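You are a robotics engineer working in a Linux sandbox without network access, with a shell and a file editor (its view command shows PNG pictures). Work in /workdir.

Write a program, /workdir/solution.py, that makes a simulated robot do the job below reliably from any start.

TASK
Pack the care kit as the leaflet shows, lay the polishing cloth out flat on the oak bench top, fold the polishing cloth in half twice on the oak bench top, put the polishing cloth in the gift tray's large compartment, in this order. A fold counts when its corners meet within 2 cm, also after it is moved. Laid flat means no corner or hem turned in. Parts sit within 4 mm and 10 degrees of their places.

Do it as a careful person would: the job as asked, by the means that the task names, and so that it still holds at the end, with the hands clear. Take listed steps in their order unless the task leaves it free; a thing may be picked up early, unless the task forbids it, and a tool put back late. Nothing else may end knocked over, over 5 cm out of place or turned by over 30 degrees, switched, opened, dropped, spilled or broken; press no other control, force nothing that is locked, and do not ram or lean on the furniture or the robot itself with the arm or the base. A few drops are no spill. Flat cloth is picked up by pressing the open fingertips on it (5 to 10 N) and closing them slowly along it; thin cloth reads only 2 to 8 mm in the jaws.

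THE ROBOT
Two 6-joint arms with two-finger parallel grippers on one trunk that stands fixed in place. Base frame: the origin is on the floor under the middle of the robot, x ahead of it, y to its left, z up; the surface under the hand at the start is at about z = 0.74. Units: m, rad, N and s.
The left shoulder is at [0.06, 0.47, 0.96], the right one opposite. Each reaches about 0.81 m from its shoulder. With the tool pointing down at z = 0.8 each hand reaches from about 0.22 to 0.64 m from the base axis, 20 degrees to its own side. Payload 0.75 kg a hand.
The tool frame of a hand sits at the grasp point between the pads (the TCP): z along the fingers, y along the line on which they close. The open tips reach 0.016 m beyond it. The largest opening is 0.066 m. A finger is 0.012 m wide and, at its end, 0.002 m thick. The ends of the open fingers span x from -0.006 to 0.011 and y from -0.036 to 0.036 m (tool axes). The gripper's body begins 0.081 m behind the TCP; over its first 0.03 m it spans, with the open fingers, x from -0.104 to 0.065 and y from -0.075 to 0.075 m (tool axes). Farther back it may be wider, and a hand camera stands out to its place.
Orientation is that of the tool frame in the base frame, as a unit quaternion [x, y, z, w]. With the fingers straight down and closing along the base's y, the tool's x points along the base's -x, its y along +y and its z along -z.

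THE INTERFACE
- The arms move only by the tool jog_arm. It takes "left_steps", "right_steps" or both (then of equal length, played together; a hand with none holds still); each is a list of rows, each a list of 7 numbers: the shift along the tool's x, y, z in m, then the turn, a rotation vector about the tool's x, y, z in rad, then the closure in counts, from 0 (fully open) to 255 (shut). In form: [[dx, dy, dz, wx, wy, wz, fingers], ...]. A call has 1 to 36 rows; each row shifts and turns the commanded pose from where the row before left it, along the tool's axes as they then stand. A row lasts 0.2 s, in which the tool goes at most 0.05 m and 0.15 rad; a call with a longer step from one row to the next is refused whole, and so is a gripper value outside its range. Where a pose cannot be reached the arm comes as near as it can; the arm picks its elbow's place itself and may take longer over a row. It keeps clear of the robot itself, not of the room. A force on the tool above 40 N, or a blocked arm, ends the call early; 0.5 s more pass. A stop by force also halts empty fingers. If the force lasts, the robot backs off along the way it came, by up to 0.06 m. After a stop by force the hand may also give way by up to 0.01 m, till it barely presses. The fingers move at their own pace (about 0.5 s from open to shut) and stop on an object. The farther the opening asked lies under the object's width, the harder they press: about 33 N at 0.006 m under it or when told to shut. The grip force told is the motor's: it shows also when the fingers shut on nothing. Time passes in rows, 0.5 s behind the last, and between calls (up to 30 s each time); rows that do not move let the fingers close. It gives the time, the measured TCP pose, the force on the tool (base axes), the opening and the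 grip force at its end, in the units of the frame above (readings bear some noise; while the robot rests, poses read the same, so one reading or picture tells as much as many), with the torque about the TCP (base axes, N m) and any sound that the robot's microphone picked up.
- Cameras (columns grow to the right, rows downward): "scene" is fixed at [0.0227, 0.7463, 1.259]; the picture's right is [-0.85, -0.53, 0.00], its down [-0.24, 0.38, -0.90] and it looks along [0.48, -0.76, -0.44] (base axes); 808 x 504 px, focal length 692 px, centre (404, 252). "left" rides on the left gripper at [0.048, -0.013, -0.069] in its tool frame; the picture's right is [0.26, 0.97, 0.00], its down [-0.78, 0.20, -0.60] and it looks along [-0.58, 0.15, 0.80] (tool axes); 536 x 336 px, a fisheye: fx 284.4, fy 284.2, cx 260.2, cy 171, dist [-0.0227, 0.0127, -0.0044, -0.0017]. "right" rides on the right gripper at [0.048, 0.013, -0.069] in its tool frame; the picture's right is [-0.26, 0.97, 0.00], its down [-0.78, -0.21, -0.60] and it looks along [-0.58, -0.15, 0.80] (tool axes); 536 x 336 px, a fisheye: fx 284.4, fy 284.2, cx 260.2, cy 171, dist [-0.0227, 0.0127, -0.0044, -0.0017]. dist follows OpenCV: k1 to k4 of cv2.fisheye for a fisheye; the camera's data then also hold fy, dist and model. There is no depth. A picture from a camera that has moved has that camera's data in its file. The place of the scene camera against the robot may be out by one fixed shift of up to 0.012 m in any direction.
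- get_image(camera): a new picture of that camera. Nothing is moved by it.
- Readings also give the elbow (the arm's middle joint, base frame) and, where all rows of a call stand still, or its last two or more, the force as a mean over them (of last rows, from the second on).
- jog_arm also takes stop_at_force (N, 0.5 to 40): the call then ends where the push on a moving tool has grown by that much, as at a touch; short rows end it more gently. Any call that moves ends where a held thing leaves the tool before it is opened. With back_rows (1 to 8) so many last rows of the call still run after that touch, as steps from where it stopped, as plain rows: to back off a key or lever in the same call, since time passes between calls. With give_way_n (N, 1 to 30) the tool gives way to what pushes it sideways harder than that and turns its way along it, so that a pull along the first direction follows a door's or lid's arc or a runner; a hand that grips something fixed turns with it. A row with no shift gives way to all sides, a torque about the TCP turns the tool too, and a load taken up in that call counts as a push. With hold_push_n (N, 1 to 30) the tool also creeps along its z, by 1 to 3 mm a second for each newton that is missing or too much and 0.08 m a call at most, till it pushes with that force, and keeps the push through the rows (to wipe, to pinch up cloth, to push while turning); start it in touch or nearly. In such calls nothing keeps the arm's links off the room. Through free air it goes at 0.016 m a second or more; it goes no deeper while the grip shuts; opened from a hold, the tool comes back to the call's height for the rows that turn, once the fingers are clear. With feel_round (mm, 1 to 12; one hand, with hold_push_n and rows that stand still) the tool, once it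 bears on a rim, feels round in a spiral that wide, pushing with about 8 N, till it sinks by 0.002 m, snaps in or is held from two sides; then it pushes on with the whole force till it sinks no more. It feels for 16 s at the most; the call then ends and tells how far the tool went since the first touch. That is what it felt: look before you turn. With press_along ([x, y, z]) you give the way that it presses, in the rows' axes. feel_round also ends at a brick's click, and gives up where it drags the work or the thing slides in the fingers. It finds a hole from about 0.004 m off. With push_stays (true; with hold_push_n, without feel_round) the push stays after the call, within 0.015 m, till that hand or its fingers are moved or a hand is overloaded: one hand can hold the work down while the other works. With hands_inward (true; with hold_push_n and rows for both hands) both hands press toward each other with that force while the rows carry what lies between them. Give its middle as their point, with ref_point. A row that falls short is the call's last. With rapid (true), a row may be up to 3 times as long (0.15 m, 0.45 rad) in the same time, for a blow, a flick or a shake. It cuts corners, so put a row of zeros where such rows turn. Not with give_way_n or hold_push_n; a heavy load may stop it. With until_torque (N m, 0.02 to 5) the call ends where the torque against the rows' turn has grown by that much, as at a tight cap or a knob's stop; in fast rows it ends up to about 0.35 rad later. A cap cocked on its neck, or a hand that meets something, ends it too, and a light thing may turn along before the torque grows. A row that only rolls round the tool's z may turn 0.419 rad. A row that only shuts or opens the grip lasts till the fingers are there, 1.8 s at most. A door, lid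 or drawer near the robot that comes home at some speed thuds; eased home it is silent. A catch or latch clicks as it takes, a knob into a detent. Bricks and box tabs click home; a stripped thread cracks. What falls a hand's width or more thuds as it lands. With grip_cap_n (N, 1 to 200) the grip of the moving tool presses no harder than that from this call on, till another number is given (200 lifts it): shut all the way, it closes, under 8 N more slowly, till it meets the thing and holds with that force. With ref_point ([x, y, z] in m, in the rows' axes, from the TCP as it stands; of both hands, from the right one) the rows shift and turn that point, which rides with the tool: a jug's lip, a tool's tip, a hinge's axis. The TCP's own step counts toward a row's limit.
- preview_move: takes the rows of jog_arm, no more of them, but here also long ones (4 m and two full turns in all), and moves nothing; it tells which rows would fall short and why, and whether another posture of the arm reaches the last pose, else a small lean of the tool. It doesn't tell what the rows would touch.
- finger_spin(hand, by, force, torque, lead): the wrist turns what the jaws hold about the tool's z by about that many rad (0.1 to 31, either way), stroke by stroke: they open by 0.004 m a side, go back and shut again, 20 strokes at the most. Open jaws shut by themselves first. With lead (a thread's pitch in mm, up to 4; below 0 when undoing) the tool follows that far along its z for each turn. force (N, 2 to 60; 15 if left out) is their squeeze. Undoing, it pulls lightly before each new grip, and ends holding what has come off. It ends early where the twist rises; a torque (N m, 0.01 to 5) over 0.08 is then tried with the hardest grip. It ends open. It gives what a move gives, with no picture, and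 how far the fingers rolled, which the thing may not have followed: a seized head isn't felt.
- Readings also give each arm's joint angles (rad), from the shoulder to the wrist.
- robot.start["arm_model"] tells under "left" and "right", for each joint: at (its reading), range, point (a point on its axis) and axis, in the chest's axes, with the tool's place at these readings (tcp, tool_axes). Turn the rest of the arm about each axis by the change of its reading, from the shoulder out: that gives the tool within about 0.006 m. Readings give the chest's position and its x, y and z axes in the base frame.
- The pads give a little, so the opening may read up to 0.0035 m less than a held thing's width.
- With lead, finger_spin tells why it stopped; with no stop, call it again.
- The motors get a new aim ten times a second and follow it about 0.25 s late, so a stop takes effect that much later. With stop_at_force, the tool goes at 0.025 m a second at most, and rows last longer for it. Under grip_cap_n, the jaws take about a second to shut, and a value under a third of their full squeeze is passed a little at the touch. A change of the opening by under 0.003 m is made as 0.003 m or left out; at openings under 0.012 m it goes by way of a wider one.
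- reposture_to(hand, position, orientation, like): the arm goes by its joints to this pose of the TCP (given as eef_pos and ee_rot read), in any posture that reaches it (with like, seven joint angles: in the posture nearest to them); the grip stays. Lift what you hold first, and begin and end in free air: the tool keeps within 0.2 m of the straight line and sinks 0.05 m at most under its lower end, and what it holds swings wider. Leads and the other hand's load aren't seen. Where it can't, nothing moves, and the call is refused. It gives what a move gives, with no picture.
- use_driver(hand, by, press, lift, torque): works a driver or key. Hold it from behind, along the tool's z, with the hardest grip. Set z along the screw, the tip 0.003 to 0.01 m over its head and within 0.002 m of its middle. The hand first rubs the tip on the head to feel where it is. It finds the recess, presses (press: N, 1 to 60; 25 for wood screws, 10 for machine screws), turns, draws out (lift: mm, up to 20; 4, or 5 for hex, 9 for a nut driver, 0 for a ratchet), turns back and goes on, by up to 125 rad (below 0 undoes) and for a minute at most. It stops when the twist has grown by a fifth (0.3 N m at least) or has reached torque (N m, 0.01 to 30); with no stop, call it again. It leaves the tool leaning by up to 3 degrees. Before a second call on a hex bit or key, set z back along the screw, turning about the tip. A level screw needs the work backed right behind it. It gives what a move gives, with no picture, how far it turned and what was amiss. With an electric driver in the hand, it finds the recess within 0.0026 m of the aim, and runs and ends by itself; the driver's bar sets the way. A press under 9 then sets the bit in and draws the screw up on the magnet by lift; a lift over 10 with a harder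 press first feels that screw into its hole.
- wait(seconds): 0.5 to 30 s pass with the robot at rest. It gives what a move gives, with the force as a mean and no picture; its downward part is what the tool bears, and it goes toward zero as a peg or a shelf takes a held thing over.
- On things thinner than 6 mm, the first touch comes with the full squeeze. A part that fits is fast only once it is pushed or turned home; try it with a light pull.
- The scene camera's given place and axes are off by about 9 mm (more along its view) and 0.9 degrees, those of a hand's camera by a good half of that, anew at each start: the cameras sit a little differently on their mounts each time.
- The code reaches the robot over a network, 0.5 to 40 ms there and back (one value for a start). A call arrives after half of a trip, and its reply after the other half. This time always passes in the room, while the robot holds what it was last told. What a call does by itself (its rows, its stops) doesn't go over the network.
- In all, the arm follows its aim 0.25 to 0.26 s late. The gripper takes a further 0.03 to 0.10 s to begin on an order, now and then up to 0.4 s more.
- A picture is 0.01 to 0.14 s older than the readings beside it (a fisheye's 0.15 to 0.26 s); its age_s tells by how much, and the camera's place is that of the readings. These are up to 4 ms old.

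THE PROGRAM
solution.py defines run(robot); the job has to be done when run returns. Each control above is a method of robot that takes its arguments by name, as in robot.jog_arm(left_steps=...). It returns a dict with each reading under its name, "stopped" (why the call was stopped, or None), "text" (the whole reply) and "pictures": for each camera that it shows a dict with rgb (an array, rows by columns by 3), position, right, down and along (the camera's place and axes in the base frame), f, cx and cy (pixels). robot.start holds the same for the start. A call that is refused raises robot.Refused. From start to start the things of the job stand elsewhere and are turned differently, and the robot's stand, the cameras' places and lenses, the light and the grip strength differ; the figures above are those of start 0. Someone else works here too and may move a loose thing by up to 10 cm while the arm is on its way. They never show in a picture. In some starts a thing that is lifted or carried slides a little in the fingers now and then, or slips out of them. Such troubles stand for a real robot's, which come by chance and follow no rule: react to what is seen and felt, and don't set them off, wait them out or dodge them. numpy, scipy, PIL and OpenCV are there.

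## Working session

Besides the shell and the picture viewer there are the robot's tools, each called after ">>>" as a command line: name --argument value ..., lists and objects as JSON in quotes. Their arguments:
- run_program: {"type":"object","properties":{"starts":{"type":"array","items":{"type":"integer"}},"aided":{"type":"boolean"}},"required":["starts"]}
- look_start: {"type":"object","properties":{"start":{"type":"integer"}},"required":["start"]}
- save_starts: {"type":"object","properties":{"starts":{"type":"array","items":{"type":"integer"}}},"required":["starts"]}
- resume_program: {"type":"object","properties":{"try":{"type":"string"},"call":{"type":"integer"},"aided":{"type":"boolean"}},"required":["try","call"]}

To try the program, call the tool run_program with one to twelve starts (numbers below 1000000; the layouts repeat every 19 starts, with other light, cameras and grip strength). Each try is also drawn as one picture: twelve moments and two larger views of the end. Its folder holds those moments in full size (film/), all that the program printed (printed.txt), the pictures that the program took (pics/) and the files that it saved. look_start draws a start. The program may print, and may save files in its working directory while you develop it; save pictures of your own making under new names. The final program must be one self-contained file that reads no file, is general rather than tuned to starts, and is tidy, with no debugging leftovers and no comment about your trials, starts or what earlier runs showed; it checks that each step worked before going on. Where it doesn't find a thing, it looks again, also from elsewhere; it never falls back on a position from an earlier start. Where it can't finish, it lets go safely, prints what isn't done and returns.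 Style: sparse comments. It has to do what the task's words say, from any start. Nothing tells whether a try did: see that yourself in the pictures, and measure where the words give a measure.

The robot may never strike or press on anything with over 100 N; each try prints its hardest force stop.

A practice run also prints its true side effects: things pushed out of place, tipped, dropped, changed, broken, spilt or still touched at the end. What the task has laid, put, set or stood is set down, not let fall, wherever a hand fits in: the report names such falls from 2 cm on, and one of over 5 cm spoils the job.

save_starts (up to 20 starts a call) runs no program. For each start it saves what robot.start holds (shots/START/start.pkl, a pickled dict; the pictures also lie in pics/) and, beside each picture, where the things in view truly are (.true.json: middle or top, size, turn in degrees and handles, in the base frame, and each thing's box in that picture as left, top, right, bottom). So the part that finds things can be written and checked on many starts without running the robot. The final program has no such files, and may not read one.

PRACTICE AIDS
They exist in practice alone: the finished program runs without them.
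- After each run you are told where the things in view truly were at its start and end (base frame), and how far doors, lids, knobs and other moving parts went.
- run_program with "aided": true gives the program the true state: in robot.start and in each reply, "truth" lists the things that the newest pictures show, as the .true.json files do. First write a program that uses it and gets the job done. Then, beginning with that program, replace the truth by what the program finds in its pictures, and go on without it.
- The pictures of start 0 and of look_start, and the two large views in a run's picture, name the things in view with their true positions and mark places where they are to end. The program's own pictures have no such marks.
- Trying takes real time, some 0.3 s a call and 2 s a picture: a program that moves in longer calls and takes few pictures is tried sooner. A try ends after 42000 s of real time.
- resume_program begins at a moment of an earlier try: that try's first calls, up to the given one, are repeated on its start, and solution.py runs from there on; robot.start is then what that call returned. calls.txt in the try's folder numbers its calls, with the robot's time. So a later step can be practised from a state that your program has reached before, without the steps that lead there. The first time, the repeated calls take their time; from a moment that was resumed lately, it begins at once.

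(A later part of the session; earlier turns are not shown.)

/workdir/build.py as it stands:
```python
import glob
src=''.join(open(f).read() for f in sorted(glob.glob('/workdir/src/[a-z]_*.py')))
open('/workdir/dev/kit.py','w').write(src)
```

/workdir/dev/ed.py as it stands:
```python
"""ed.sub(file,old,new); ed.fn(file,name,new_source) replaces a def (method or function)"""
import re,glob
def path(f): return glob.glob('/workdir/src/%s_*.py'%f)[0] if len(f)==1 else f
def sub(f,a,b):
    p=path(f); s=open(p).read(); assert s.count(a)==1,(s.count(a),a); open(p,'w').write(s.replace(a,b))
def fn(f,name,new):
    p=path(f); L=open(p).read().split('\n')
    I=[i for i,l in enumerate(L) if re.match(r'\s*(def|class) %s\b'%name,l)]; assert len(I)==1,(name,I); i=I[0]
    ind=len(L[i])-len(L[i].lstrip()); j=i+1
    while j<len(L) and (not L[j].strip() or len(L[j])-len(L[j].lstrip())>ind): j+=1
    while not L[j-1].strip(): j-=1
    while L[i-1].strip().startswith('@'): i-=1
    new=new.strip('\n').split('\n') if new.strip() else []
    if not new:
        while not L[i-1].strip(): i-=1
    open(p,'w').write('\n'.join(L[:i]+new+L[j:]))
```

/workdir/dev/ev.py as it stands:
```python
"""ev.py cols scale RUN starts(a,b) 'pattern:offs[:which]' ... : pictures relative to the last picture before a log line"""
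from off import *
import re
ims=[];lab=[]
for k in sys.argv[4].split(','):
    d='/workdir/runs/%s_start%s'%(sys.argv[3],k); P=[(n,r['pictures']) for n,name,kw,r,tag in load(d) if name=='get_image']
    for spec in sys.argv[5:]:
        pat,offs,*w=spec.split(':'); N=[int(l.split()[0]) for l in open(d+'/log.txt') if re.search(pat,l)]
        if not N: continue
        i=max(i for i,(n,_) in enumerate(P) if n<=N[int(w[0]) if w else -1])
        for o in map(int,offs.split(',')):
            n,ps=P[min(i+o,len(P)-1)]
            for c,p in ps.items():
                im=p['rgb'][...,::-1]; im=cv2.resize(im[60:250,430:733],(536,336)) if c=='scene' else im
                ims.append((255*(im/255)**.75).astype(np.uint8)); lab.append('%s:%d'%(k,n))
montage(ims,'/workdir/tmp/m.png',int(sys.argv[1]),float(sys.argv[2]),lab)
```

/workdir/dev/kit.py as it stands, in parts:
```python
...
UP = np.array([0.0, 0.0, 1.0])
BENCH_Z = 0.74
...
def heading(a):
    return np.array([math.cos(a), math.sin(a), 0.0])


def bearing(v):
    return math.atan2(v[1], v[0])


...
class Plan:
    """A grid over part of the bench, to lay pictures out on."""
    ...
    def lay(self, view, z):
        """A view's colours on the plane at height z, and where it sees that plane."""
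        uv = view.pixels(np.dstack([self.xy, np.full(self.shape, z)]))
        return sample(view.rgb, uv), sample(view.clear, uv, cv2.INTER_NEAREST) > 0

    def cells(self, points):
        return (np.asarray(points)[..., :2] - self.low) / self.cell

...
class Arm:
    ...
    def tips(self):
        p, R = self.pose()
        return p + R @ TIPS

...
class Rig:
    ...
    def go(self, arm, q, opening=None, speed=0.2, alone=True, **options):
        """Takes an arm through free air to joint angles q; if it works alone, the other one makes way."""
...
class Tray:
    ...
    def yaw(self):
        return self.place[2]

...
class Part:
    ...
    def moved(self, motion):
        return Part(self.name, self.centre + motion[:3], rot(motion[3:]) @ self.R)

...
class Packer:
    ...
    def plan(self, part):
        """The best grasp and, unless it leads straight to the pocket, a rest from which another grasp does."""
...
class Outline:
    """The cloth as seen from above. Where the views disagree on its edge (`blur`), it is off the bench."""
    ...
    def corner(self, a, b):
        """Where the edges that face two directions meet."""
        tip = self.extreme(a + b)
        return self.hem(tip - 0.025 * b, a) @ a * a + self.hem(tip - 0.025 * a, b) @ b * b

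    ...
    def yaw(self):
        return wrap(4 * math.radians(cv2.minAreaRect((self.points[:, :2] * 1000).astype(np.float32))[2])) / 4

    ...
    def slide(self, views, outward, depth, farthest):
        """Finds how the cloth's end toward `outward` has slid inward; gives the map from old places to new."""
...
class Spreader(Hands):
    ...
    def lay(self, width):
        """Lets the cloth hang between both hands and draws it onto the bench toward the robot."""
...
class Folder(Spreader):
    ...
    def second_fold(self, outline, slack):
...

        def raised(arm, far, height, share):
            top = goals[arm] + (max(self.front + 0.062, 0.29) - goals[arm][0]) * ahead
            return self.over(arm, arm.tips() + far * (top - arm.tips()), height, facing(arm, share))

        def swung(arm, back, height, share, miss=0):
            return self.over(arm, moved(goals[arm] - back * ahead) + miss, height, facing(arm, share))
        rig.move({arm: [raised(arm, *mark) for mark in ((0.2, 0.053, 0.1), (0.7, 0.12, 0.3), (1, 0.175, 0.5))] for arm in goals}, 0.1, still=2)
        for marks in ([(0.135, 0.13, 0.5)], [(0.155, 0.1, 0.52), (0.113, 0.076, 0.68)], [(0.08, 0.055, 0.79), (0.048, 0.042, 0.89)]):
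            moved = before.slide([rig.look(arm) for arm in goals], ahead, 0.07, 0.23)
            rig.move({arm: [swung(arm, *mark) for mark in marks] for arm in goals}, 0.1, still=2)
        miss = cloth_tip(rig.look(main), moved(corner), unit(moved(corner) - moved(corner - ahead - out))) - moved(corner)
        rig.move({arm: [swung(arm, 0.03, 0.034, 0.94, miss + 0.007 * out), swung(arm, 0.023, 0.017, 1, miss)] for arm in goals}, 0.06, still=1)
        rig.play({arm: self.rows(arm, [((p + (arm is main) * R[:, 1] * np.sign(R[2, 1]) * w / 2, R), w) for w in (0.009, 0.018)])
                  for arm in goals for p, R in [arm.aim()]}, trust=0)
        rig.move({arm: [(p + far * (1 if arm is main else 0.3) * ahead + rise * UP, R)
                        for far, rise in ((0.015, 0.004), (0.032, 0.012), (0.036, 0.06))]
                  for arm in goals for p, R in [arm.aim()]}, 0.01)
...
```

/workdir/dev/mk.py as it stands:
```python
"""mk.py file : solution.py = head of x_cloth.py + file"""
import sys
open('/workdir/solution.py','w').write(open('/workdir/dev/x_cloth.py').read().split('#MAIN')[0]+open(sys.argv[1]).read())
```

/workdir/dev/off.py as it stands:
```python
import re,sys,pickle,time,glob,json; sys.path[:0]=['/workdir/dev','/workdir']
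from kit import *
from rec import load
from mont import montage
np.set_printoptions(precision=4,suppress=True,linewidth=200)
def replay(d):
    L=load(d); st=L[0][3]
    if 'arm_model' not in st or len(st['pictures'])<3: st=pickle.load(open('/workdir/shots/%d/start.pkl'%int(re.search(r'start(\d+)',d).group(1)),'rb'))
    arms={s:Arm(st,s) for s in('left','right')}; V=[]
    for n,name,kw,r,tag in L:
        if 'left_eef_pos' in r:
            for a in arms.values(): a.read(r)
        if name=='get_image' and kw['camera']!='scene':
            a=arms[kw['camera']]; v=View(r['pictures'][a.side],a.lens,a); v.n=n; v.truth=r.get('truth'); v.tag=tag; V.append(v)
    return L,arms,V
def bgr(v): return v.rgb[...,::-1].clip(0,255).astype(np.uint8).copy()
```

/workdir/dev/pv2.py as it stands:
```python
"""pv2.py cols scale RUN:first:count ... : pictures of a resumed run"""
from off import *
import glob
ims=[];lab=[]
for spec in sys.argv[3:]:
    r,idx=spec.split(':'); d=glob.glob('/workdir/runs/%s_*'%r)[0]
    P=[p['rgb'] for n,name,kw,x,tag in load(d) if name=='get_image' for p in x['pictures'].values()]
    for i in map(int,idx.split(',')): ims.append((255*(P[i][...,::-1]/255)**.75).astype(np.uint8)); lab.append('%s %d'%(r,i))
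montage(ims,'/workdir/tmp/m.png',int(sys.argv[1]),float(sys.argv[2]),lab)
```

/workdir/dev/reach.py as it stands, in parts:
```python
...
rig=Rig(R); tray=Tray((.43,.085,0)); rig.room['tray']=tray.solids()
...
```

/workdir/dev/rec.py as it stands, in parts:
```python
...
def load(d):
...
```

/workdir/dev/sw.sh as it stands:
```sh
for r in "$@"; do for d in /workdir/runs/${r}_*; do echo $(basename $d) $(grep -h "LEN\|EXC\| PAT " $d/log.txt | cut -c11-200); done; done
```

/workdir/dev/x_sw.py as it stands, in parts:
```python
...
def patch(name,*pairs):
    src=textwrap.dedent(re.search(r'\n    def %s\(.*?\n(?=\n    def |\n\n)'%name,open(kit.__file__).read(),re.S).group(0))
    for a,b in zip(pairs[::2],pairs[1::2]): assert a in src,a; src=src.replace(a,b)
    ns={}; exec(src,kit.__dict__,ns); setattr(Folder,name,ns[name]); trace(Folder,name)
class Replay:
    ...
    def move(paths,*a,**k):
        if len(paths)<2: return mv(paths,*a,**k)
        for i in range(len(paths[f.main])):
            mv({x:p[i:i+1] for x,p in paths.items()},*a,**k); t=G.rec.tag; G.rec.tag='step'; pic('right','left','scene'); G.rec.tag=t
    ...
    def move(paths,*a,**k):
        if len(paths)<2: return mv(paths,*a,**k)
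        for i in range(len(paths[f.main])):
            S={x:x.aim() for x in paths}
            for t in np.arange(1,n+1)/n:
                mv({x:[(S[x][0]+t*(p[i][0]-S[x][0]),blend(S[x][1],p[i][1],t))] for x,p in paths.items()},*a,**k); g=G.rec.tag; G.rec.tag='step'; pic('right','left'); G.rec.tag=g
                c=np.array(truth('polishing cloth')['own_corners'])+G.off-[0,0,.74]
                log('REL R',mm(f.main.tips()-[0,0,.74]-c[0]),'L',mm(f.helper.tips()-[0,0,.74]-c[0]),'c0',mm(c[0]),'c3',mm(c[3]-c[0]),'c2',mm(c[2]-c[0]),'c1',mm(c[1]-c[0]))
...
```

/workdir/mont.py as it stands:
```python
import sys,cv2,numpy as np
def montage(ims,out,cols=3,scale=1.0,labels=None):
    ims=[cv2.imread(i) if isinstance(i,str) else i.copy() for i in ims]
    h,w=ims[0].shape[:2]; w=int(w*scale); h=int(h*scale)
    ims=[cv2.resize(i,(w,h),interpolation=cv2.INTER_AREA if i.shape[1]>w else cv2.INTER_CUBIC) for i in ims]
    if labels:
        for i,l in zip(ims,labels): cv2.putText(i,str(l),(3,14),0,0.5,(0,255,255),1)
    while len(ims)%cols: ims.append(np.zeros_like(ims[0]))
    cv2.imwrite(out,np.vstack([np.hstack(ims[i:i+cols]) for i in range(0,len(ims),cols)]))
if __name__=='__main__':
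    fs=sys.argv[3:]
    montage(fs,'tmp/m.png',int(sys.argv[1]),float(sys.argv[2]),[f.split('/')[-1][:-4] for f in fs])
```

View /workdir/tmp/m.png

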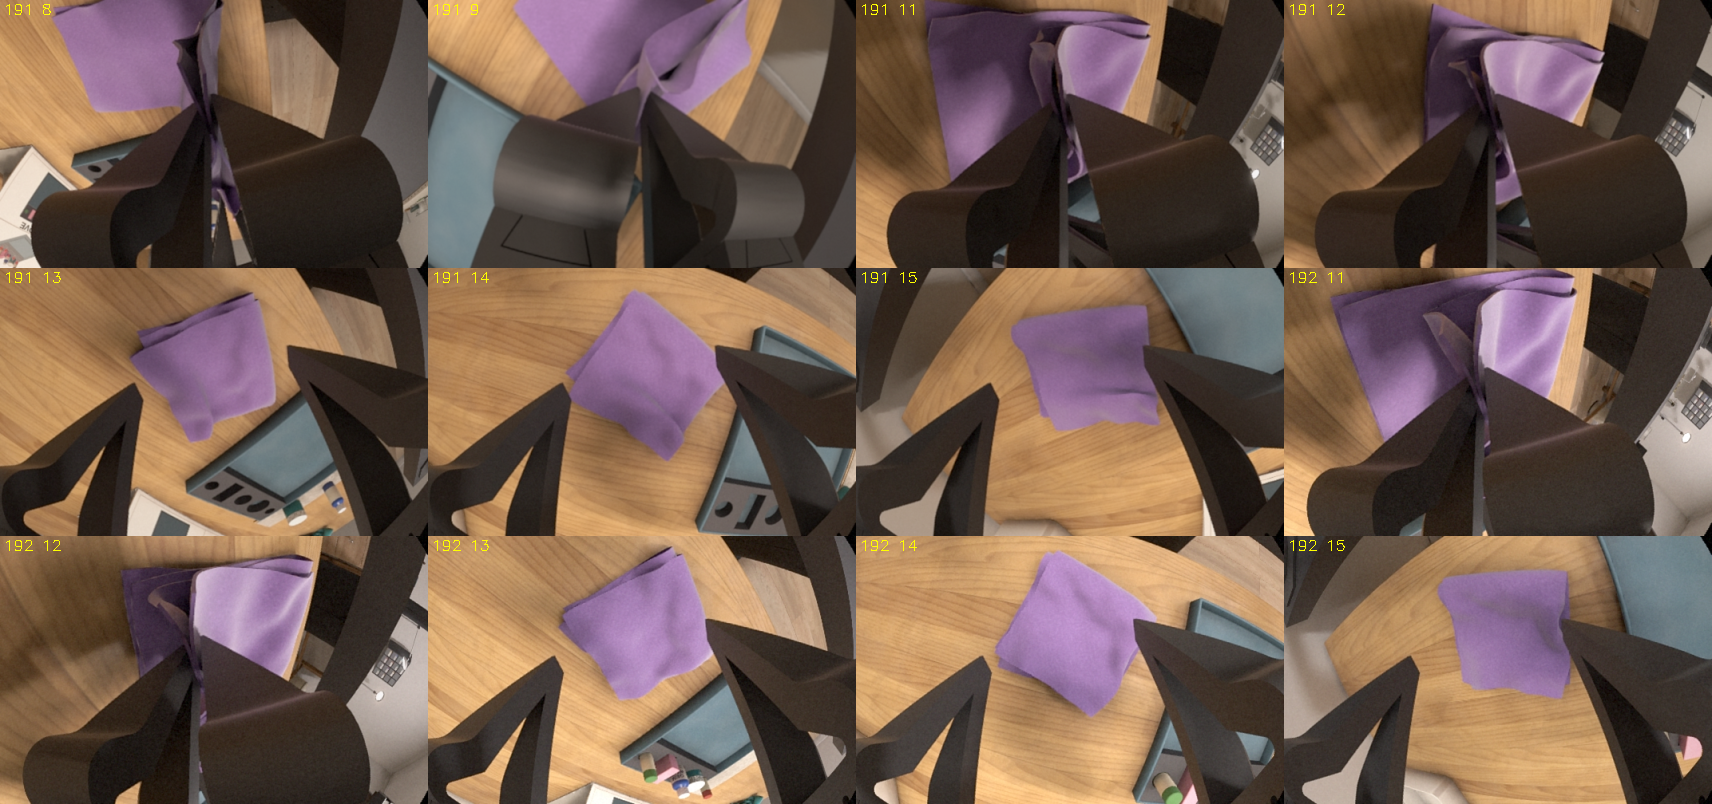

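```bash
cd /workdir/dev; cat > n20.py <<'EOF'
"""overlay of slide estimates"""
from off import *
ims=[];lab=[]
for name in sys.argv[1:]:
    D=pickle.load(open('/workdir/tmp/clamp/%s.pkl'%name,'rb'))
    for v in D['far']+D['near']: v.rgb=v.rgb.astype(np.float32)
    o=Outline(D['far']); a=heading(o.yaw()); out=-np.cross(UP,a); N=[v for v in D['near'] if v.n>D['n1']]
    hem=o.corner(a,-out)-o.corner(a,out); txt=''
    for W in (N[:2],N[2:4]):
        m=o.slide(W,a,.07,.23); plan=Plan((.22,-.3),(.5,-.02),.0007); turn=bearing(m(a)-m(0*a))
        txt+=' %.2f'%turn
        for v in W:
            col,seen=plan.lay(v,BENCH_Z+.002); im=(255*(col.clip(0,255)/255)**.7*(.4+.6*seen[...,None]))[...,::-1].astype(np.uint8).copy()
            for p in o.points[::2]:
                c=plan.cells(m(p)); cv2.circle(im,tuple(int(x) for x in c),1,(0,255,0),-1)
            ims.append(im); lab.append(name)
    print(name,'yaw %.2f hem %.2f'%(o.yaw(),bearing(hem)-math.pi/2),txt)
montage(ims,'/workdir/tmp/m.png',4,1,lab)
EOF
python3 n20.py 187_222 187_220 187_216
```

```text
187_222 yaw -0.01 hem 0.02  -0.14 -0.30
187_220 yaw 0.01 hem 0.06  -0.13 -0.29
187_216 yaw -0.03 hem 0.06  -0.13 -0.32
```

View /workdir/tmp/m.png

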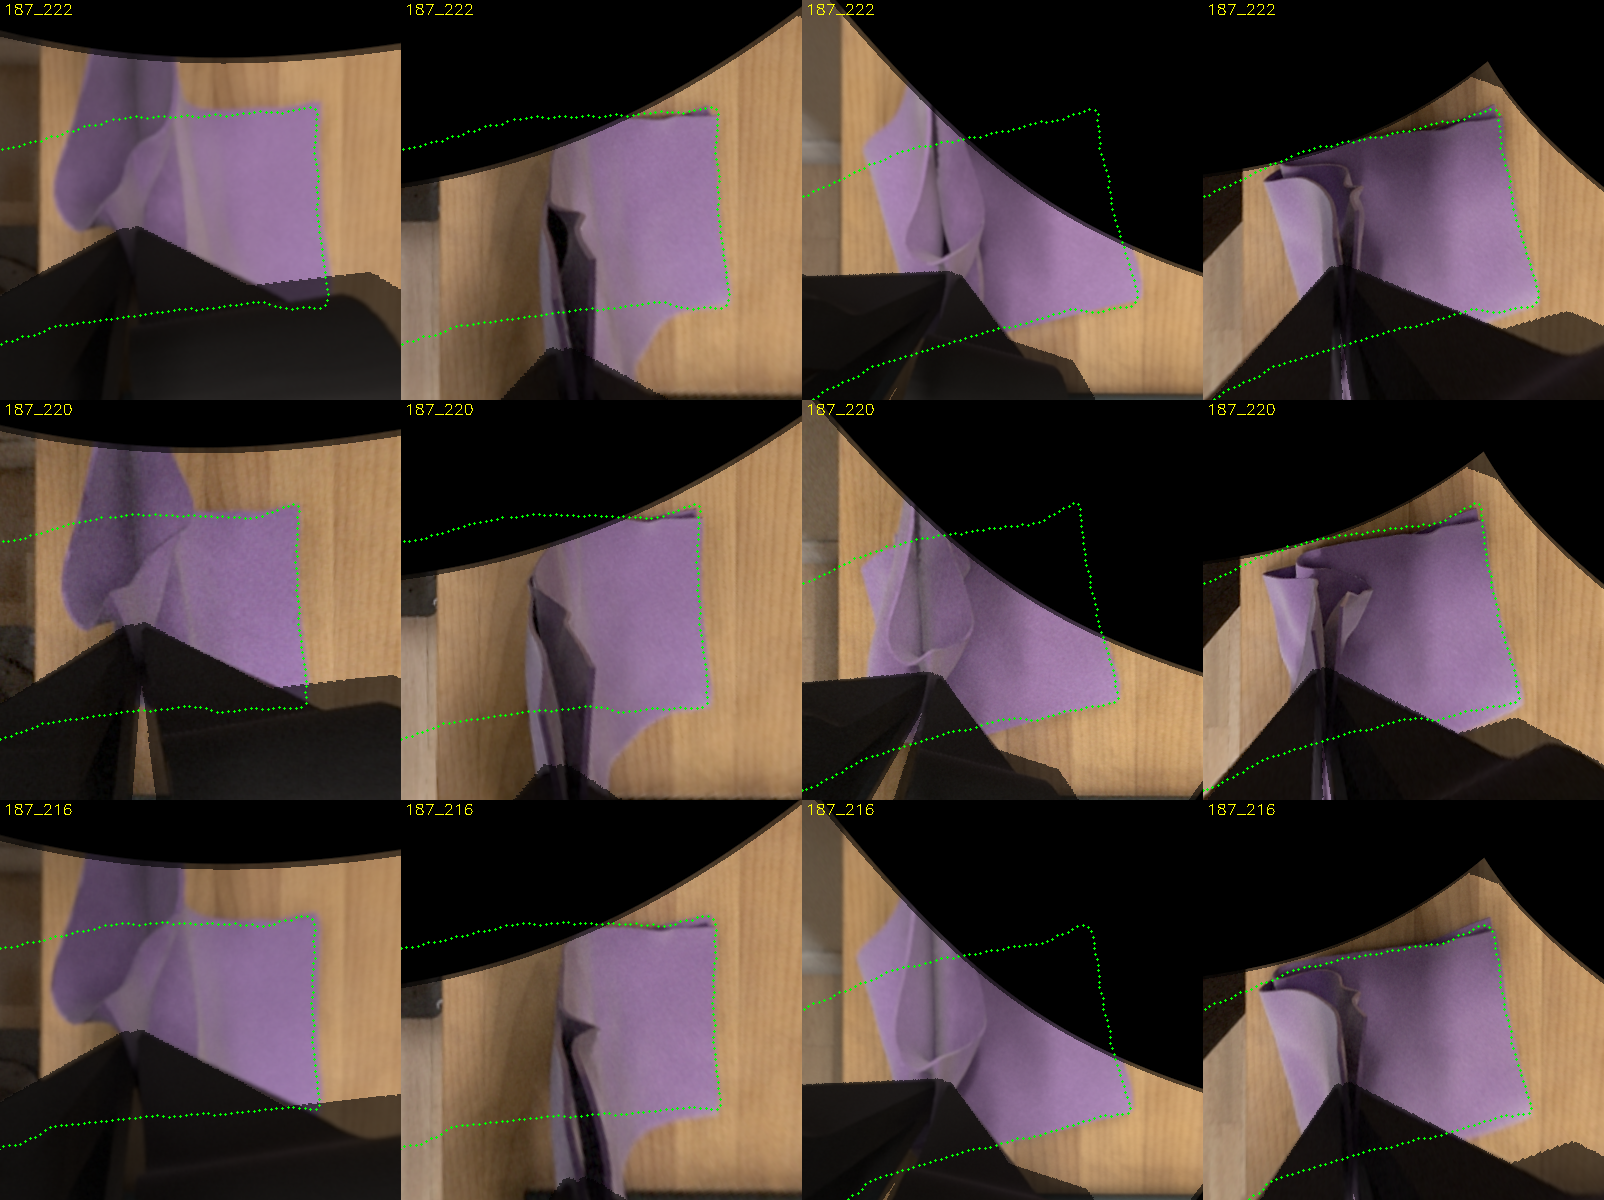

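```bash
cd /workdir/dev; python3 - <<'EOF'
from ed import *
sub('m','''        for marks in ([(0.135, 0.13, 0.5)], [(0.155, 0.1, 0.52), (0.113, 0.076, 0.68)], [(0.08, 0.055, 0.79), (0.048, 0.042, 0.89)]):
''','''        for marks in (((0.145, 0.113, 0.52), (0.113, 0.08, 0.68)), ((0.08, 0.055, 0.79), (0.048, 0.042, 0.89))):
''')
EOF
python3 ../build.py
cat >> x_sw.py <<'EOF'
kit.log,kit.mm=log,mm
def stay(gain=1,dz=0,speed=.1,more=()):
    patch('second_fold','rig.move({arm: [swung(arm, *mark) for mark in marks] for arm in goals}, 0.1, still=2)',
      'miss=(marks[0][0]>.1)*%g*((main.tips()-moved(goals[main]-.145*ahead))@out)*out; log("LEN turn %%.2f"%%bearing(moved(ahead)-moved(0*ahead)),mm(miss)); rig.move({arm: [swung(arm, *mark, miss) for mark in marks] for arm in goals}, %g, still=2)'%(gain,speed),
      'far * (top - arm.tips()), height,','far * (top - arm.tips()), height+(arm is helper)*far*%g,'%dz,*more)
EOF
cat > ../tmp/v <<'EOF'
[('187','stay()'),('174','stay()'),('187','stay(0,.012)'),('174','stay(0,.012)')
]
EOF
echo 0 > ../tmp/n; python3 mk.py x_sw.py
```

```text
(no output)
```

>>> resume_program --try "187_start222" --call 210 --aided true

```text
start 222: the program ran to its end; ended at 467 s after 25 calls; force stops 0; side effects: care basket was pushed out of place; picture: runs/193_start222/film.png
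truly, at the start (base frame, m): silver dip jar middle [0.489, 0.235, 0.772], turned 81.0 degrees; gem wash bottle middle [0.398, 0.267, 0.786], turned -148.0 degrees; rouge stick middle [0.336, 0.341, 0.75], turned 180.0 degrees; polish stick middle [0.285, 0.35, 0.75], turned 6.0 degrees; buffing block middle [0.326, 0.265, 0.771], turned -90.0 degrees; polishing cloth middle [0.705, -0.418, 0.759], its own corners [[0.786, -0.319, 0.781], [0.607, -0.347, 0.745], [0.616, -0.507, 0.745], [0.795, -0.469, 0.747]], 40% lying open; oak bench top top [0.645, 0.085, 0.74], turned -90.0 degrees; gift tray's large compartment top [0.396, 0.085, 0.745], turned -90.0 degrees; care goods board middle [0.44, 0.265, 0.744], turned -90.0 degrees; gift tray middle [0.43, 0.085, 0.753], turned -90.0 degrees
truly, at the end (base frame, m): silver dip jar middle [0.489, 0.235, 0.772], turned 81.0 degrees; gem wash bottle middle [0.398, 0.267, 0.786], turned -148.0 degrees; rouge stick middle [0.336, 0.341, 0.75], turned 180.0 degrees; polish stick middle [0.285, 0.35, 0.75], turned 6.0 degrees; buffing block middle [0.326, 0.265, 0.771], turned -90.0 degrees; polishing cloth middle [0.387, -0.145, 0.746], its own corners [[0.433, -0.226, 0.741], [0.449, -0.213, 0.744], [0.452, -0.211, 0.741], [0.435, -0.221, 0.744]], 26% lying open; oak bench top top [0.645, 0.085, 0.74], turned -90.0 degrees; gift tray's large compartment top [0.396, 0.085, 0.745], turned -90.0 degrees; gift tray middle [0.43, 0.085, 0.753], turned -90.0 degrees; care goods board middle [0.44, 0.265, 0.744], turned -90.0 degrees; small basket middle [0.722, -0.477, 0.77], turned -90.0 degrees; care kit leaflet middle [0.751, 0.112, 0.873], turned -101.0 degrees
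```

>>> resume_program --try "174_start151" --call 393 --aided true

```text
start 151: the program ran to its end; ended at 766 s after 25 calls; force stops 0; side effects: care basket was pushed out of place; picture: runs/194_start151/film.png
truly, at the start (base frame, m): silver dip jar middle [0.404, 0.25, 0.772], turned -83.0 degrees; gem wash bottle middle [0.462, 0.25, 0.786], turned 39.0 degrees; rouge stick middle [0.344, 0.35, 0.75], turned -1.0 degrees; polish stick middle [0.411, 0.314, 0.772], turned 106.0 degrees; buffing block middle [0.3, 0.213, 0.764], turned 91.0 degrees; polishing cloth middle [0.632, -0.434, 0.759], its own corners [[0.709, -0.332, 0.781], [0.531, -0.367, 0.745], [0.547, -0.526, 0.745], [0.723, -0.481, 0.747]], 41% lying open; oak bench top top [0.645, 0.085, 0.74], turned -90.0 degrees; gift tray's large compartment top [0.396, 0.085, 0.745], turned -90.0 degrees; gift tray middle [0.43, 0.085, 0.753], turned -90.0 degrees; care goods board middle [0.44, 0.265, 0.744], turned -90.0 degrees; small basket middle [0.628, -0.433, 0.77], turned -85.0 degrees
truly, at the end (base frame, m): silver dip jar middle [0.518, 0.128, 0.769], turned -117.0 degrees; gem wash bottle middle [0.519, 0.08, 0.783], turned -25.0 degrees; rouge stick middle [0.518, 0.176, 0.777], turned 138.0 degrees; polish stick middle [0.519, -0.004, 0.777], turned 132.0 degrees; buffing block middle [0.52, 0.035, 0.768], turned 89.0 degrees; polishing cloth middle [0.388, -0.155, 0.746], its own corners [[0.428, -0.239, 0.741], [0.442, -0.221, 0.75], [0.442, -0.22, 0.745], [0.427, -0.237, 0.745]], 25% lying open; oak bench top top [0.645, 0.085, 0.74], turned -90.0 degrees; gift tray's large compartment top [0.395, 0.085, 0.745], turned -90.0 degrees; gift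 tray middle [0.43, 0.085, 0.753], turned -90.0 degrees; care goods board middle [0.44, 0.265, 0.744], turned -90.0 degrees; small basket middle [0.718, -0.481, 0.77], turned -91.0 degrees
```

>>> resume_program --try "187_start222" --call 210 --aided true

```text
start 222: the program ran to its end; ended at 468 s after 25 calls; force stops 0; side effects: care basket was pushed out of place; picture: runs/195_start222/film.png
truly, at the start (base frame, m): silver dip jar middle [0.489, 0.235, 0.772], turned 81.0 degrees; gem wash bottle middle [0.398, 0.267, 0.786], turned -148.0 degrees; rouge stick middle [0.336, 0.341, 0.75], turned 180.0 degrees; polish stick middle [0.285, 0.35, 0.75], turned 6.0 degrees; buffing block middle [0.326, 0.265, 0.771], turned -90.0 degrees; polishing cloth middle [0.705, -0.418, 0.759], its own corners [[0.786, -0.319, 0.781], [0.607, -0.347, 0.745], [0.616, -0.507, 0.745], [0.795, -0.469, 0.747]], 40% lying open; oak bench top top [0.645, 0.085, 0.74], turned -90.0 degrees; gift tray's large compartment top [0.396, 0.085, 0.745], turned -90.0 degrees; care goods board middle [0.44, 0.265, 0.744], turned -90.0 degrees; gift tray middle [0.43, 0.085, 0.753], turned -90.0 degrees
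truly, at the end (base frame, m): silver dip jar middle [0.489, 0.235, 0.772], turned 81.0 degrees; gem wash bottle middle [0.398, 0.267, 0.786], turned -148.0 degrees; rouge stick middle [0.336, 0.341, 0.75], turned 180.0 degrees; polish stick middle [0.285, 0.35, 0.75], turned 6.0 degrees; buffing block middle [0.326, 0.265, 0.771], turned -90.0 degrees; polishing cloth middle [0.383, -0.125, 0.746], its own corners [[0.419, -0.211, 0.741], [0.434, -0.203, 0.745], [0.437, -0.203, 0.741], [0.42, -0.204, 0.743]], 27% lying open; oak bench top top [0.645, 0.085, 0.74], turned -90.0 degrees; gift tray's large compartment top [0.396, 0.085, 0.745], turned -90.0 degrees; gift tray middle [0.43, 0.085, 0.753], turned -90.0 degrees; care goods board middle [0.44, 0.265, 0.744], turned -90.0 degrees; small basket middle [0.722, -0.477, 0.77], turned -90.0 degrees; care kit leaflet middle [0.751, 0.112, 0.873], turned -101.0 degrees
```

```bash
cd /workdir/dev; sh sw.sh 193 194 195; grep -h " release " ../runs/19[345]_*/log.txt
```

```text
193_start222 LEN turn -0.15 [0, -32, 0] LEN turn -0.14 [0, 0, 0] LEN 140 130 PAT [[19, 15, 0], [16, 13, 3], [2, 5, 3]] 24 24
194_start151 LEN turn -0.18 [-1, -24, 0] LEN turn -0.18 [0, 0, 0] LEN 136 124 PAT [[14, 19, 4], [-1, 2, 4], [14, 18, 9]] 24 25
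195_start222 LEN turn -0.13 [0, 0, 0] LEN turn -0.32 [0, 0, 0] LEN 139 132 PAT [[18, 8, 0], [1, 7, 2], [15, 8, 4]] 20 20
 220  433   release [420, -102, 22] [411, -193, 18] [[432,-227,1],[425,-220,31],[425,-222,24],[433,-223,7]] 0.24
 403  733   release [422, -106, 22] [412, -193, 17] [[428,-239,1],[419,-231,31],[422,-229,32],[427,-236,4]] 0.24
 220  433   release [425, -89, 20] [401, -177, 18] [[416,-213,1],[413,-204,31],[412,-206,26],[417,-207,3]] 0.24
```

```bash
cd /workdir/dev
cat >> x_sw.py <<'EOF'
def low(x=-.01,h=.12,more=(),**k):
    stay(more=('max(self.front + 0.062, 0.29)','max(self.front,.23)+%g'%x,'(0.7, 0.12, 0.3), (1, 0.175, 0.5)','(0.7, %g, 0.3), (1, %g, 0.45)'%(.8*h,h),*more),**k)
EOF
cat > ../tmp/v <<'EOF'
[('187','low(gain=0)'),('174','low(gain=0)')
]
EOF
echo 0 > ../tmp/n; python3 mk.py x_sw.py
```

```text
(no output)
```

>>> resume_program --try "187_start222" --call 210 --aided true

```text
start 222: the program ran to its end; ended at 467 s after 25 calls; force stops 0; side effects: care basket was pushed out of place; picture: runs/196_start222/film.png
truly, at the start (base frame, m): silver dip jar middle [0.489, 0.235, 0.772], turned 81.0 degrees; gem wash bottle middle [0.398, 0.267, 0.786], turned -148.0 degrees; rouge stick middle [0.336, 0.341, 0.75], turned 180.0 degrees; polish stick middle [0.285, 0.35, 0.75], turned 6.0 degrees; buffing block middle [0.326, 0.265, 0.771], turned -90.0 degrees; polishing cloth middle [0.705, -0.418, 0.759], its own corners [[0.786, -0.319, 0.781], [0.607, -0.347, 0.745], [0.616, -0.507, 0.745], [0.795, -0.469, 0.747]], 40% lying open; oak bench top top [0.645, 0.085, 0.74], turned -90.0 degrees; gift tray's large compartment top [0.396, 0.085, 0.745], turned -90.0 degrees; care goods board middle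 [0.44, 0.265, 0.744], turned -90.0 degrees; gift tray middle [0.43, 0.085, 0.753], turned -90.0 degrees
truly, at the end (base frame, m): silver dip jar middle [0.489, 0.235, 0.772], turned 81.0 degrees; gem wash bottle middle [0.398, 0.267, 0.786], turned -148.0 degrees; rouge stick middle [0.336, 0.341, 0.75], turned 180.0 degrees; polish stick middle [0.285, 0.35, 0.75], turned 6.0 degrees; buffing block middle [0.326, 0.265, 0.771], turned -90.0 degrees; polishing cloth middle [0.378, -0.154, 0.745], its own corners [[0.411, -0.241, 0.741], [0.43, -0.23, 0.744], [0.434, -0.229, 0.741], [0.412, -0.236, 0.744]], 26% lying open; oak bench top top [0.645, 0.085, 0.74], turned -90.0 degrees; gift tray's large compartment top [0.396, 0.085, 0.745], turned -90.0 degrees; gift tray middle [0.43, 0.085, 0.753], turned -90.0 degrees; care goods board middle [0.44, 0.265, 0.744], turned -90.0 degrees; small basket middle [0.722, -0.477, 0.77], turned -90.0 degrees
```

>>> resume_program --try "174_start151" --call 393 --aided true

```text
start 151: the program ran to its end; ended at 765 s after 25 calls; force stops 0; side effects: care basket was pushed out of place; picture: runs/197_start151/film.png
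truly, at the start (base frame, m): silver dip jar middle [0.404, 0.25, 0.772], turned -83.0 degrees; gem wash bottle middle [0.462, 0.25, 0.786], turned 39.0 degrees; rouge stick middle [0.344, 0.35, 0.75], turned -1.0 degrees; polish stick middle [0.411, 0.314, 0.772], turned 106.0 degrees; buffing block middle [0.3, 0.213, 0.764], turned 91.0 degrees; polishing cloth middle [0.632, -0.434, 0.759], its own corners [[0.709, -0.332, 0.781], [0.531, -0.367, 0.745], [0.547, -0.526, 0.745], [0.723, -0.481, 0.747]], 41% lying open; oak bench top top [0.645, 0.085, 0.74], turned -90.0 degrees; gift tray's large compartment top [0.396, 0.085, 0.745], turned -90.0 degrees; gift tray middle [0.43, 0.085, 0.753], turned -90.0 degrees; care goods board middle [0.44, 0.265, 0.744], turned -90.0 degrees; small basket middle [0.628, -0.433, 0.77], turned -85.0 degrees
truly, at the end (base frame, m): silver dip jar middle [0.518, 0.128, 0.769], turned -117.0 degrees; gem wash bottle middle [0.519, 0.08, 0.783], turned -25.0 degrees; rouge stick middle [0.518, 0.176, 0.777], turned 138.0 degrees; polish stick middle [0.519, -0.004, 0.777], turned 132.0 degrees; buffing block middle [0.52, 0.035, 0.768], turned 89.0 degrees; polishing cloth middle [0.369, -0.159, 0.746], its own corners [[0.413, -0.242, 0.741], [0.418, -0.232, 0.745], [0.439, -0.222, 0.741], [0.412, -0.24, 0.744]], 26% lying open; oak bench top top [0.645, 0.085, 0.74], turned -90.0 degrees; gift tray's large compartment top [0.395, 0.085, 0.745], turned -90.0 degrees; gift tray middle [0.43, 0.085, 0.753], turned -90.0 degrees; care goods board middle [0.44, 0.265, 0.744], turned -90.0 degrees; small basket middle [0.718, -0.481, 0.77], turned -91.0 degrees
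```

```bash
cd /workdir/dev; sh sw.sh 196 197; grep -h " release " ../runs/19[67]_*/log.txt; python3 pv2.py 4 0.7 196:5,6,7,8,9,10,11,13 197:5,6,7,8,9,10,11,13
```

```text
196_start222 LEN turn -0.13 [0, 0, 0] LEN turn -0.30 [0, 0, 0] LEN 141 129 PAT [[23, 12, 0], [19, 11, 3], [1, 5, 3]] 26 26
197_start151 LEN turn -0.14 [0, 0, 0] LEN turn -0.23 [0, 0, 0] LEN 144 130 PAT [[26, 20, 0], [-1, 2, 3], [5, 10, 4]] 33 33
 220  432   release [418, -118, 22] [395, -206, 18] [[409,-243,1],[407,-233,32],[406,-235,26],[410,-238,3]] 0.24
 403  732   release [410, -112, 22] [395, -198, 17] [[411,-243,1],[400,-236,31],[404,-232,34],[410,-241,4]] 0.25
```

View /workdir/tmp/m.png

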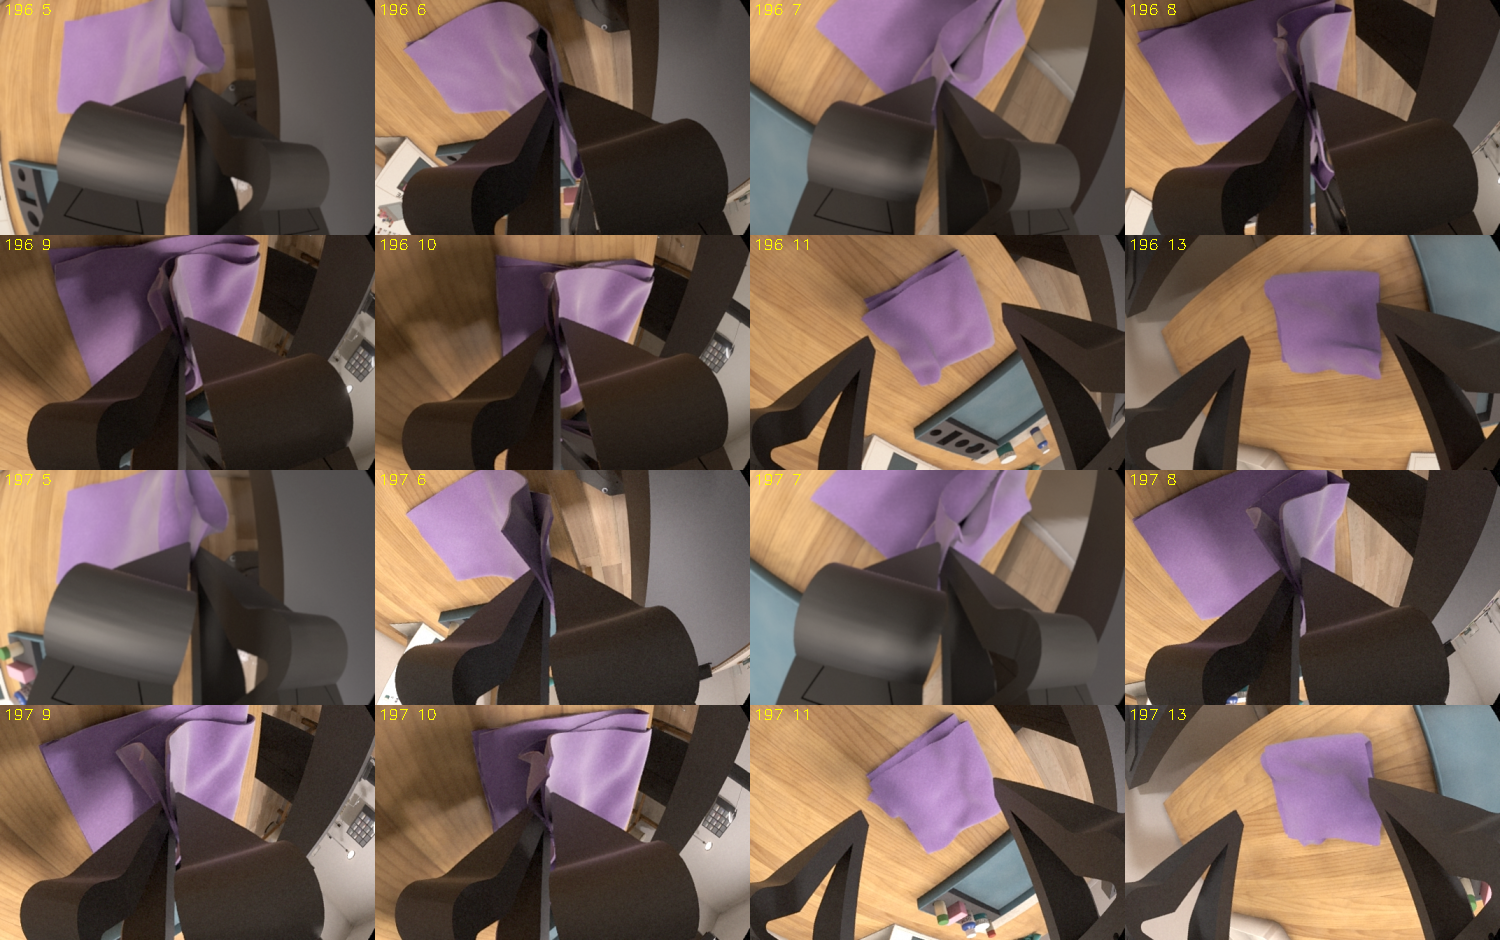

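```bash
cd /workdir/dev
cat >> x_sw.py <<'EOF'
def wide(w=.012,more=(),f=None,**k):
    (f or stay)(more=('            top = goals[arm] + ('[4:],'        top = goals[arm] + (arm is helper)*%g*hem + ('%w,'moved(goals[arm] - back * ahead)','moved(goals[arm] - back * ahead+(arm is helper)*np.interp(share,(.7,.9),(%g,0))*hem)'%w,*more),**k)
EOF
cat > ../tmp/v <<'EOF'
[('187','wide(gain=0)'),('174','wide(gain=0)')
]
EOF
echo 0 > ../tmp/n; python3 mk.py x_sw.py
```

```text
(no output)
```

>>> resume_program --try "187_start222" --call 210 --aided true

```text
start 222: the program ran to its end; ended at 467 s after 25 calls; force stops 0; side effects: care basket was pushed out of place; picture: runs/198_start222/film.png
truly, at the start (base frame, m): silver dip jar middle [0.489, 0.235, 0.772], turned 81.0 degrees; gem wash bottle middle [0.398, 0.267, 0.786], turned -148.0 degrees; rouge stick middle [0.336, 0.341, 0.75], turned 180.0 degrees; polish stick middle [0.285, 0.35, 0.75], turned 6.0 degrees; buffing block middle [0.326, 0.265, 0.771], turned -90.0 degrees; polishing cloth middle [0.705, -0.418, 0.759], its own corners [[0.786, -0.319, 0.781], [0.607, -0.347, 0.745], [0.616, -0.507, 0.745], [0.795, -0.469, 0.747]], 40% lying open; oak bench top top [0.645, 0.085, 0.74], turned -90.0 degrees; gift tray's large compartment top [0.396, 0.085, 0.745], turned -90.0 degrees; care goods board middle [0.44, 0.265, 0.744], turned -90.0 degrees; gift tray middle [0.43, 0.085, 0.753], turned -90.0 degrees
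truly, at the end (base frame, m): silver dip jar middle [0.489, 0.235, 0.772], turned 81.0 degrees; gem wash bottle middle [0.398, 0.267, 0.786], turned -148.0 degrees; rouge stick middle [0.336, 0.341, 0.75], turned 180.0 degrees; polish stick middle [0.285, 0.35, 0.75], turned 6.0 degrees; buffing block middle [0.326, 0.265, 0.771], turned -90.0 degrees; polishing cloth middle [0.373, -0.134, 0.745], its own corners [[0.419, -0.218, 0.741], [0.419, -0.212, 0.748], [0.419, -0.211, 0.746], [0.42, -0.212, 0.744]], 26% lying open; oak bench top top [0.645, 0.085, 0.74], turned -90.0 degrees; gift tray's large compartment top [0.396, 0.085, 0.745], turned -90.0 degrees; gift tray middle [0.43, 0.085, 0.753], turned -90.0 degrees; care goods board middle [0.44, 0.265, 0.744], turned -90.0 degrees; small basket middle [0.722, -0.477, 0.77], turned -90.0 degrees
```

>>> resume_program --try "174_start151" --call 393 --aided true

```text
start 151: the program ran to its end; ended at 767 s after 25 calls; force stops 0; side effects: care basket was pushed out of place; picture: runs/199_start151/film.png
truly, at the start (base frame, m): silver dip jar middle [0.404, 0.25, 0.772], turned -83.0 degrees; gem wash bottle middle [0.462, 0.25, 0.786], turned 39.0 degrees; rouge stick middle [0.344, 0.35, 0.75], turned -1.0 degrees; polish stick middle [0.411, 0.314, 0.772], turned 106.0 degrees; buffing block middle [0.3, 0.213, 0.764], turned 91.0 degrees; polishing cloth middle [0.632, -0.434, 0.759], its own corners [[0.709, -0.332, 0.781], [0.531, -0.367, 0.745], [0.547, -0.526, 0.745], [0.723, -0.481, 0.747]], 41% lying open; oak bench top top [0.645, 0.085, 0.74], turned -90.0 degrees; gift tray's large compartment top [0.396, 0.085, 0.745], turned -90.0 degrees; gift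 tray middle [0.43, 0.085, 0.753], turned -90.0 degrees; care goods board middle [0.44, 0.265, 0.744], turned -90.0 degrees; small basket middle [0.628, -0.433, 0.77], turned -85.0 degrees
truly, at the end (base frame, m): silver dip jar middle [0.518, 0.128, 0.769], turned -117.0 degrees; gem wash bottle middle [0.519, 0.08, 0.783], turned -25.0 degrees; rouge stick middle [0.518, 0.176, 0.777], turned 138.0 degrees; polish stick middle [0.519, -0.004, 0.777], turned 132.0 degrees; buffing block middle [0.52, 0.035, 0.768], turned 89.0 degrees; polishing cloth middle [0.374, -0.14, 0.745], its own corners [[0.421, -0.223, 0.741], [0.417, -0.221, 0.749], [0.419, -0.222, 0.745], [0.42, -0.216, 0.743]], 26% lying open; oak bench top top [0.645, 0.085, 0.74], turned -90.0 degrees; gift tray's large compartment top [0.395, 0.085, 0.745], turned -90.0 degrees; gift tray middle [0.43, 0.085, 0.753], turned -90.0 degrees; care goods board middle [0.44, 0.265, 0.744], turned -90.0 degrees; small basket middle [0.718, -0.481, 0.77], turned -91.0 degrees
```

```bash
cd /workdir/dev; sh sw.sh 198 199; grep -h " release " ../runs/19[89]_*/log.txt; python3 pv2.py 4 0.7 198:5,7,10,13 199:5,7,10,13
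```

```text
198_start222 LEN turn -0.13 [0, 0, 0] LEN turn -0.32 [0, 0, 0] LEN 135 136 PAT [[1, 6, 3], [0, 7, 5], [0, 6, 7]] 7 9
199_start151 LEN turn -0.16 [0, 0, 0] LEN turn -0.30 [0, 0, 0] LEN 133 138 PAT [[-1, 7, 2], [-2, 1, 4], [-4, 2, 8]] 7 9
 220  433   release [427, -93, 21] [403, -184, 17] [[420,-217,1],[416,-209,31],[415,-212,22],[420,-210,11]] 0.25
 403  733   release [423, -98, 22] [404, -186, 16] [[419,-225,1],[410,-224,29],[411,-225,27],[418,-219,4]] 0.25
```

View /workdir/tmp/m.png

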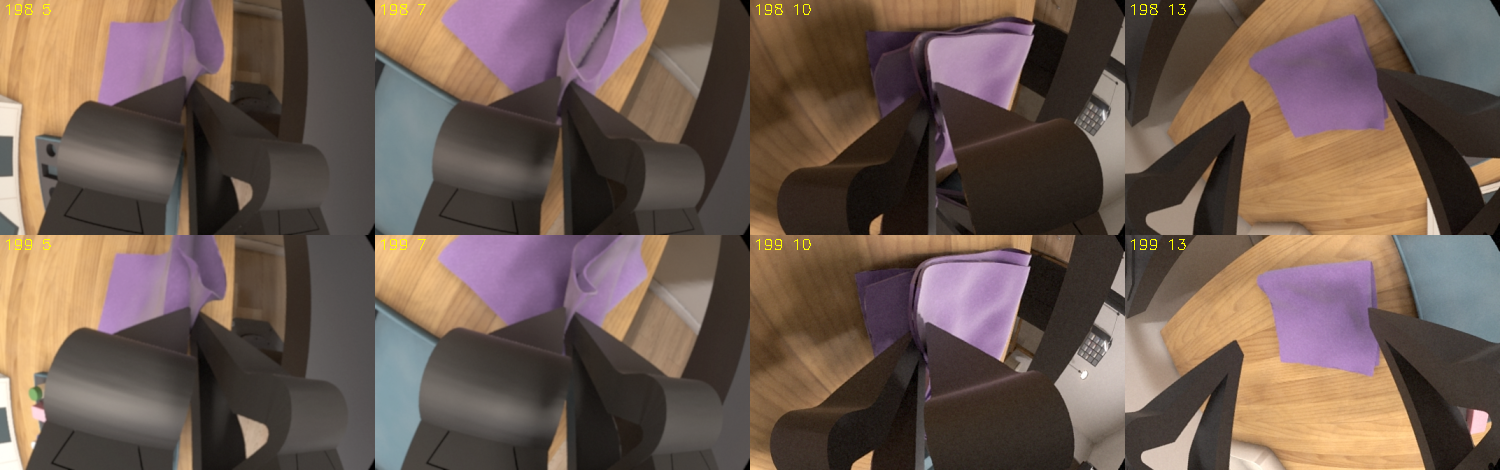

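```bash
cd /workdir/dev
python3 - <<'EOF'
from ed import *
sub('m','''        def raised(arm, far, height, share):
            top = goals[arm] + (max(''','''        def taut(arm, share):
            # A slack hem would run a pleat into the fold, and a taut one would jerk the corners as it is let go.
            return goals[arm] + (arm is helper) * np.interp(share, (0.7, 0.9), (0.012, 0)) * hem

        def raised(arm, far, height, share):
            top = taut(arm, share) + (max(''')
sub('m','moved(goals[arm] - back * ahead)','moved(taut(arm, share) - back * ahead)')
EOF
python3 ../build.py; grep -n "" ../runs/187_start221/log.txt | sed -n '/ lay@/,/ F1 /p' | cut -c1-200; python3 ev.py 5 0.65 187 221,218 'take_midline@:-4,-2,-1,0' ' F1 :-5,-4,-3,-2,-1,0'
```

```text
24: 149  278     lay@133   w13.9/12.4 [[608,-369,1],[608,-93,5],[330,-90,7],[343,-343,6]] 1.00
25: 149  278    open_out@97   w13.9/12.4 [[608,-369,1],[608,-93,5],[330,-90,7],[343,-343,6]] 1.00
26: 157  289    see@149  share 0.95 c[473, -222] short 21  w13.9/65.7 [[608,-369,1],[608,-93,5],[330,-90,7],[343,-343,6]] 1.00
27: 162  302    smooth@157 right  w13.9/11.8 [[608,-369,1],[608,-93,5],[330,-90,7],[342,-344,5]] 1.00
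28: 170  317    see@162  share 0.95 c[474, -221] short 19  w13.9/65.7 [[608,-369,1],[608,-93,5],[330,-90,7],[342,-344,5]] 1.00
29: 175  328    tow@170   w13.9/11.5 [[542,-328,1],[534,-55,4],[254,-57,6],[276,-314,5]] 1.00
30: 183  340    see@175  share 0.94 c[401, -185] short 15  w13.9/65.7 [[542,-328,1],[534,-55,4],[254,-57,6],[276,-314,5]] 1.00
31: 183  340   spread@44  share 0.94 c[401, -185] short 15  w13.9/65.7 [[542,-328,1],[534,-55,4],[254,-57,6],[276,-314,5]] 1.00
32: 194  369    take_midline@183   w2.7/2.1 [[523,-329,1],[517,-52,5],[272,-61,6],[302,-319,5]] 0.88
33: 195  369    pinched
34: 199  381    release [298, -70, 13] [533, -70, 12] [[551,-192,1],[274,-192,1],[281,-196,7],[541,-177,6]] 0.50
35: 201  384   first_fold@183   w25.2/25.2 [[549,-193,1],[272,-191,1],[279,-196,6],[539,-178,6]] 0.51
36: 210  401   see@201  share 0.49 c[416, -127] short 76  w25.2/65.9 [[549,-193,1],[272,-191,1],[279,-196,6],[539,-178,6]] 0.51
37: 210  401   F1 [[10, -15, -5], [-7, 5, -5]]
```

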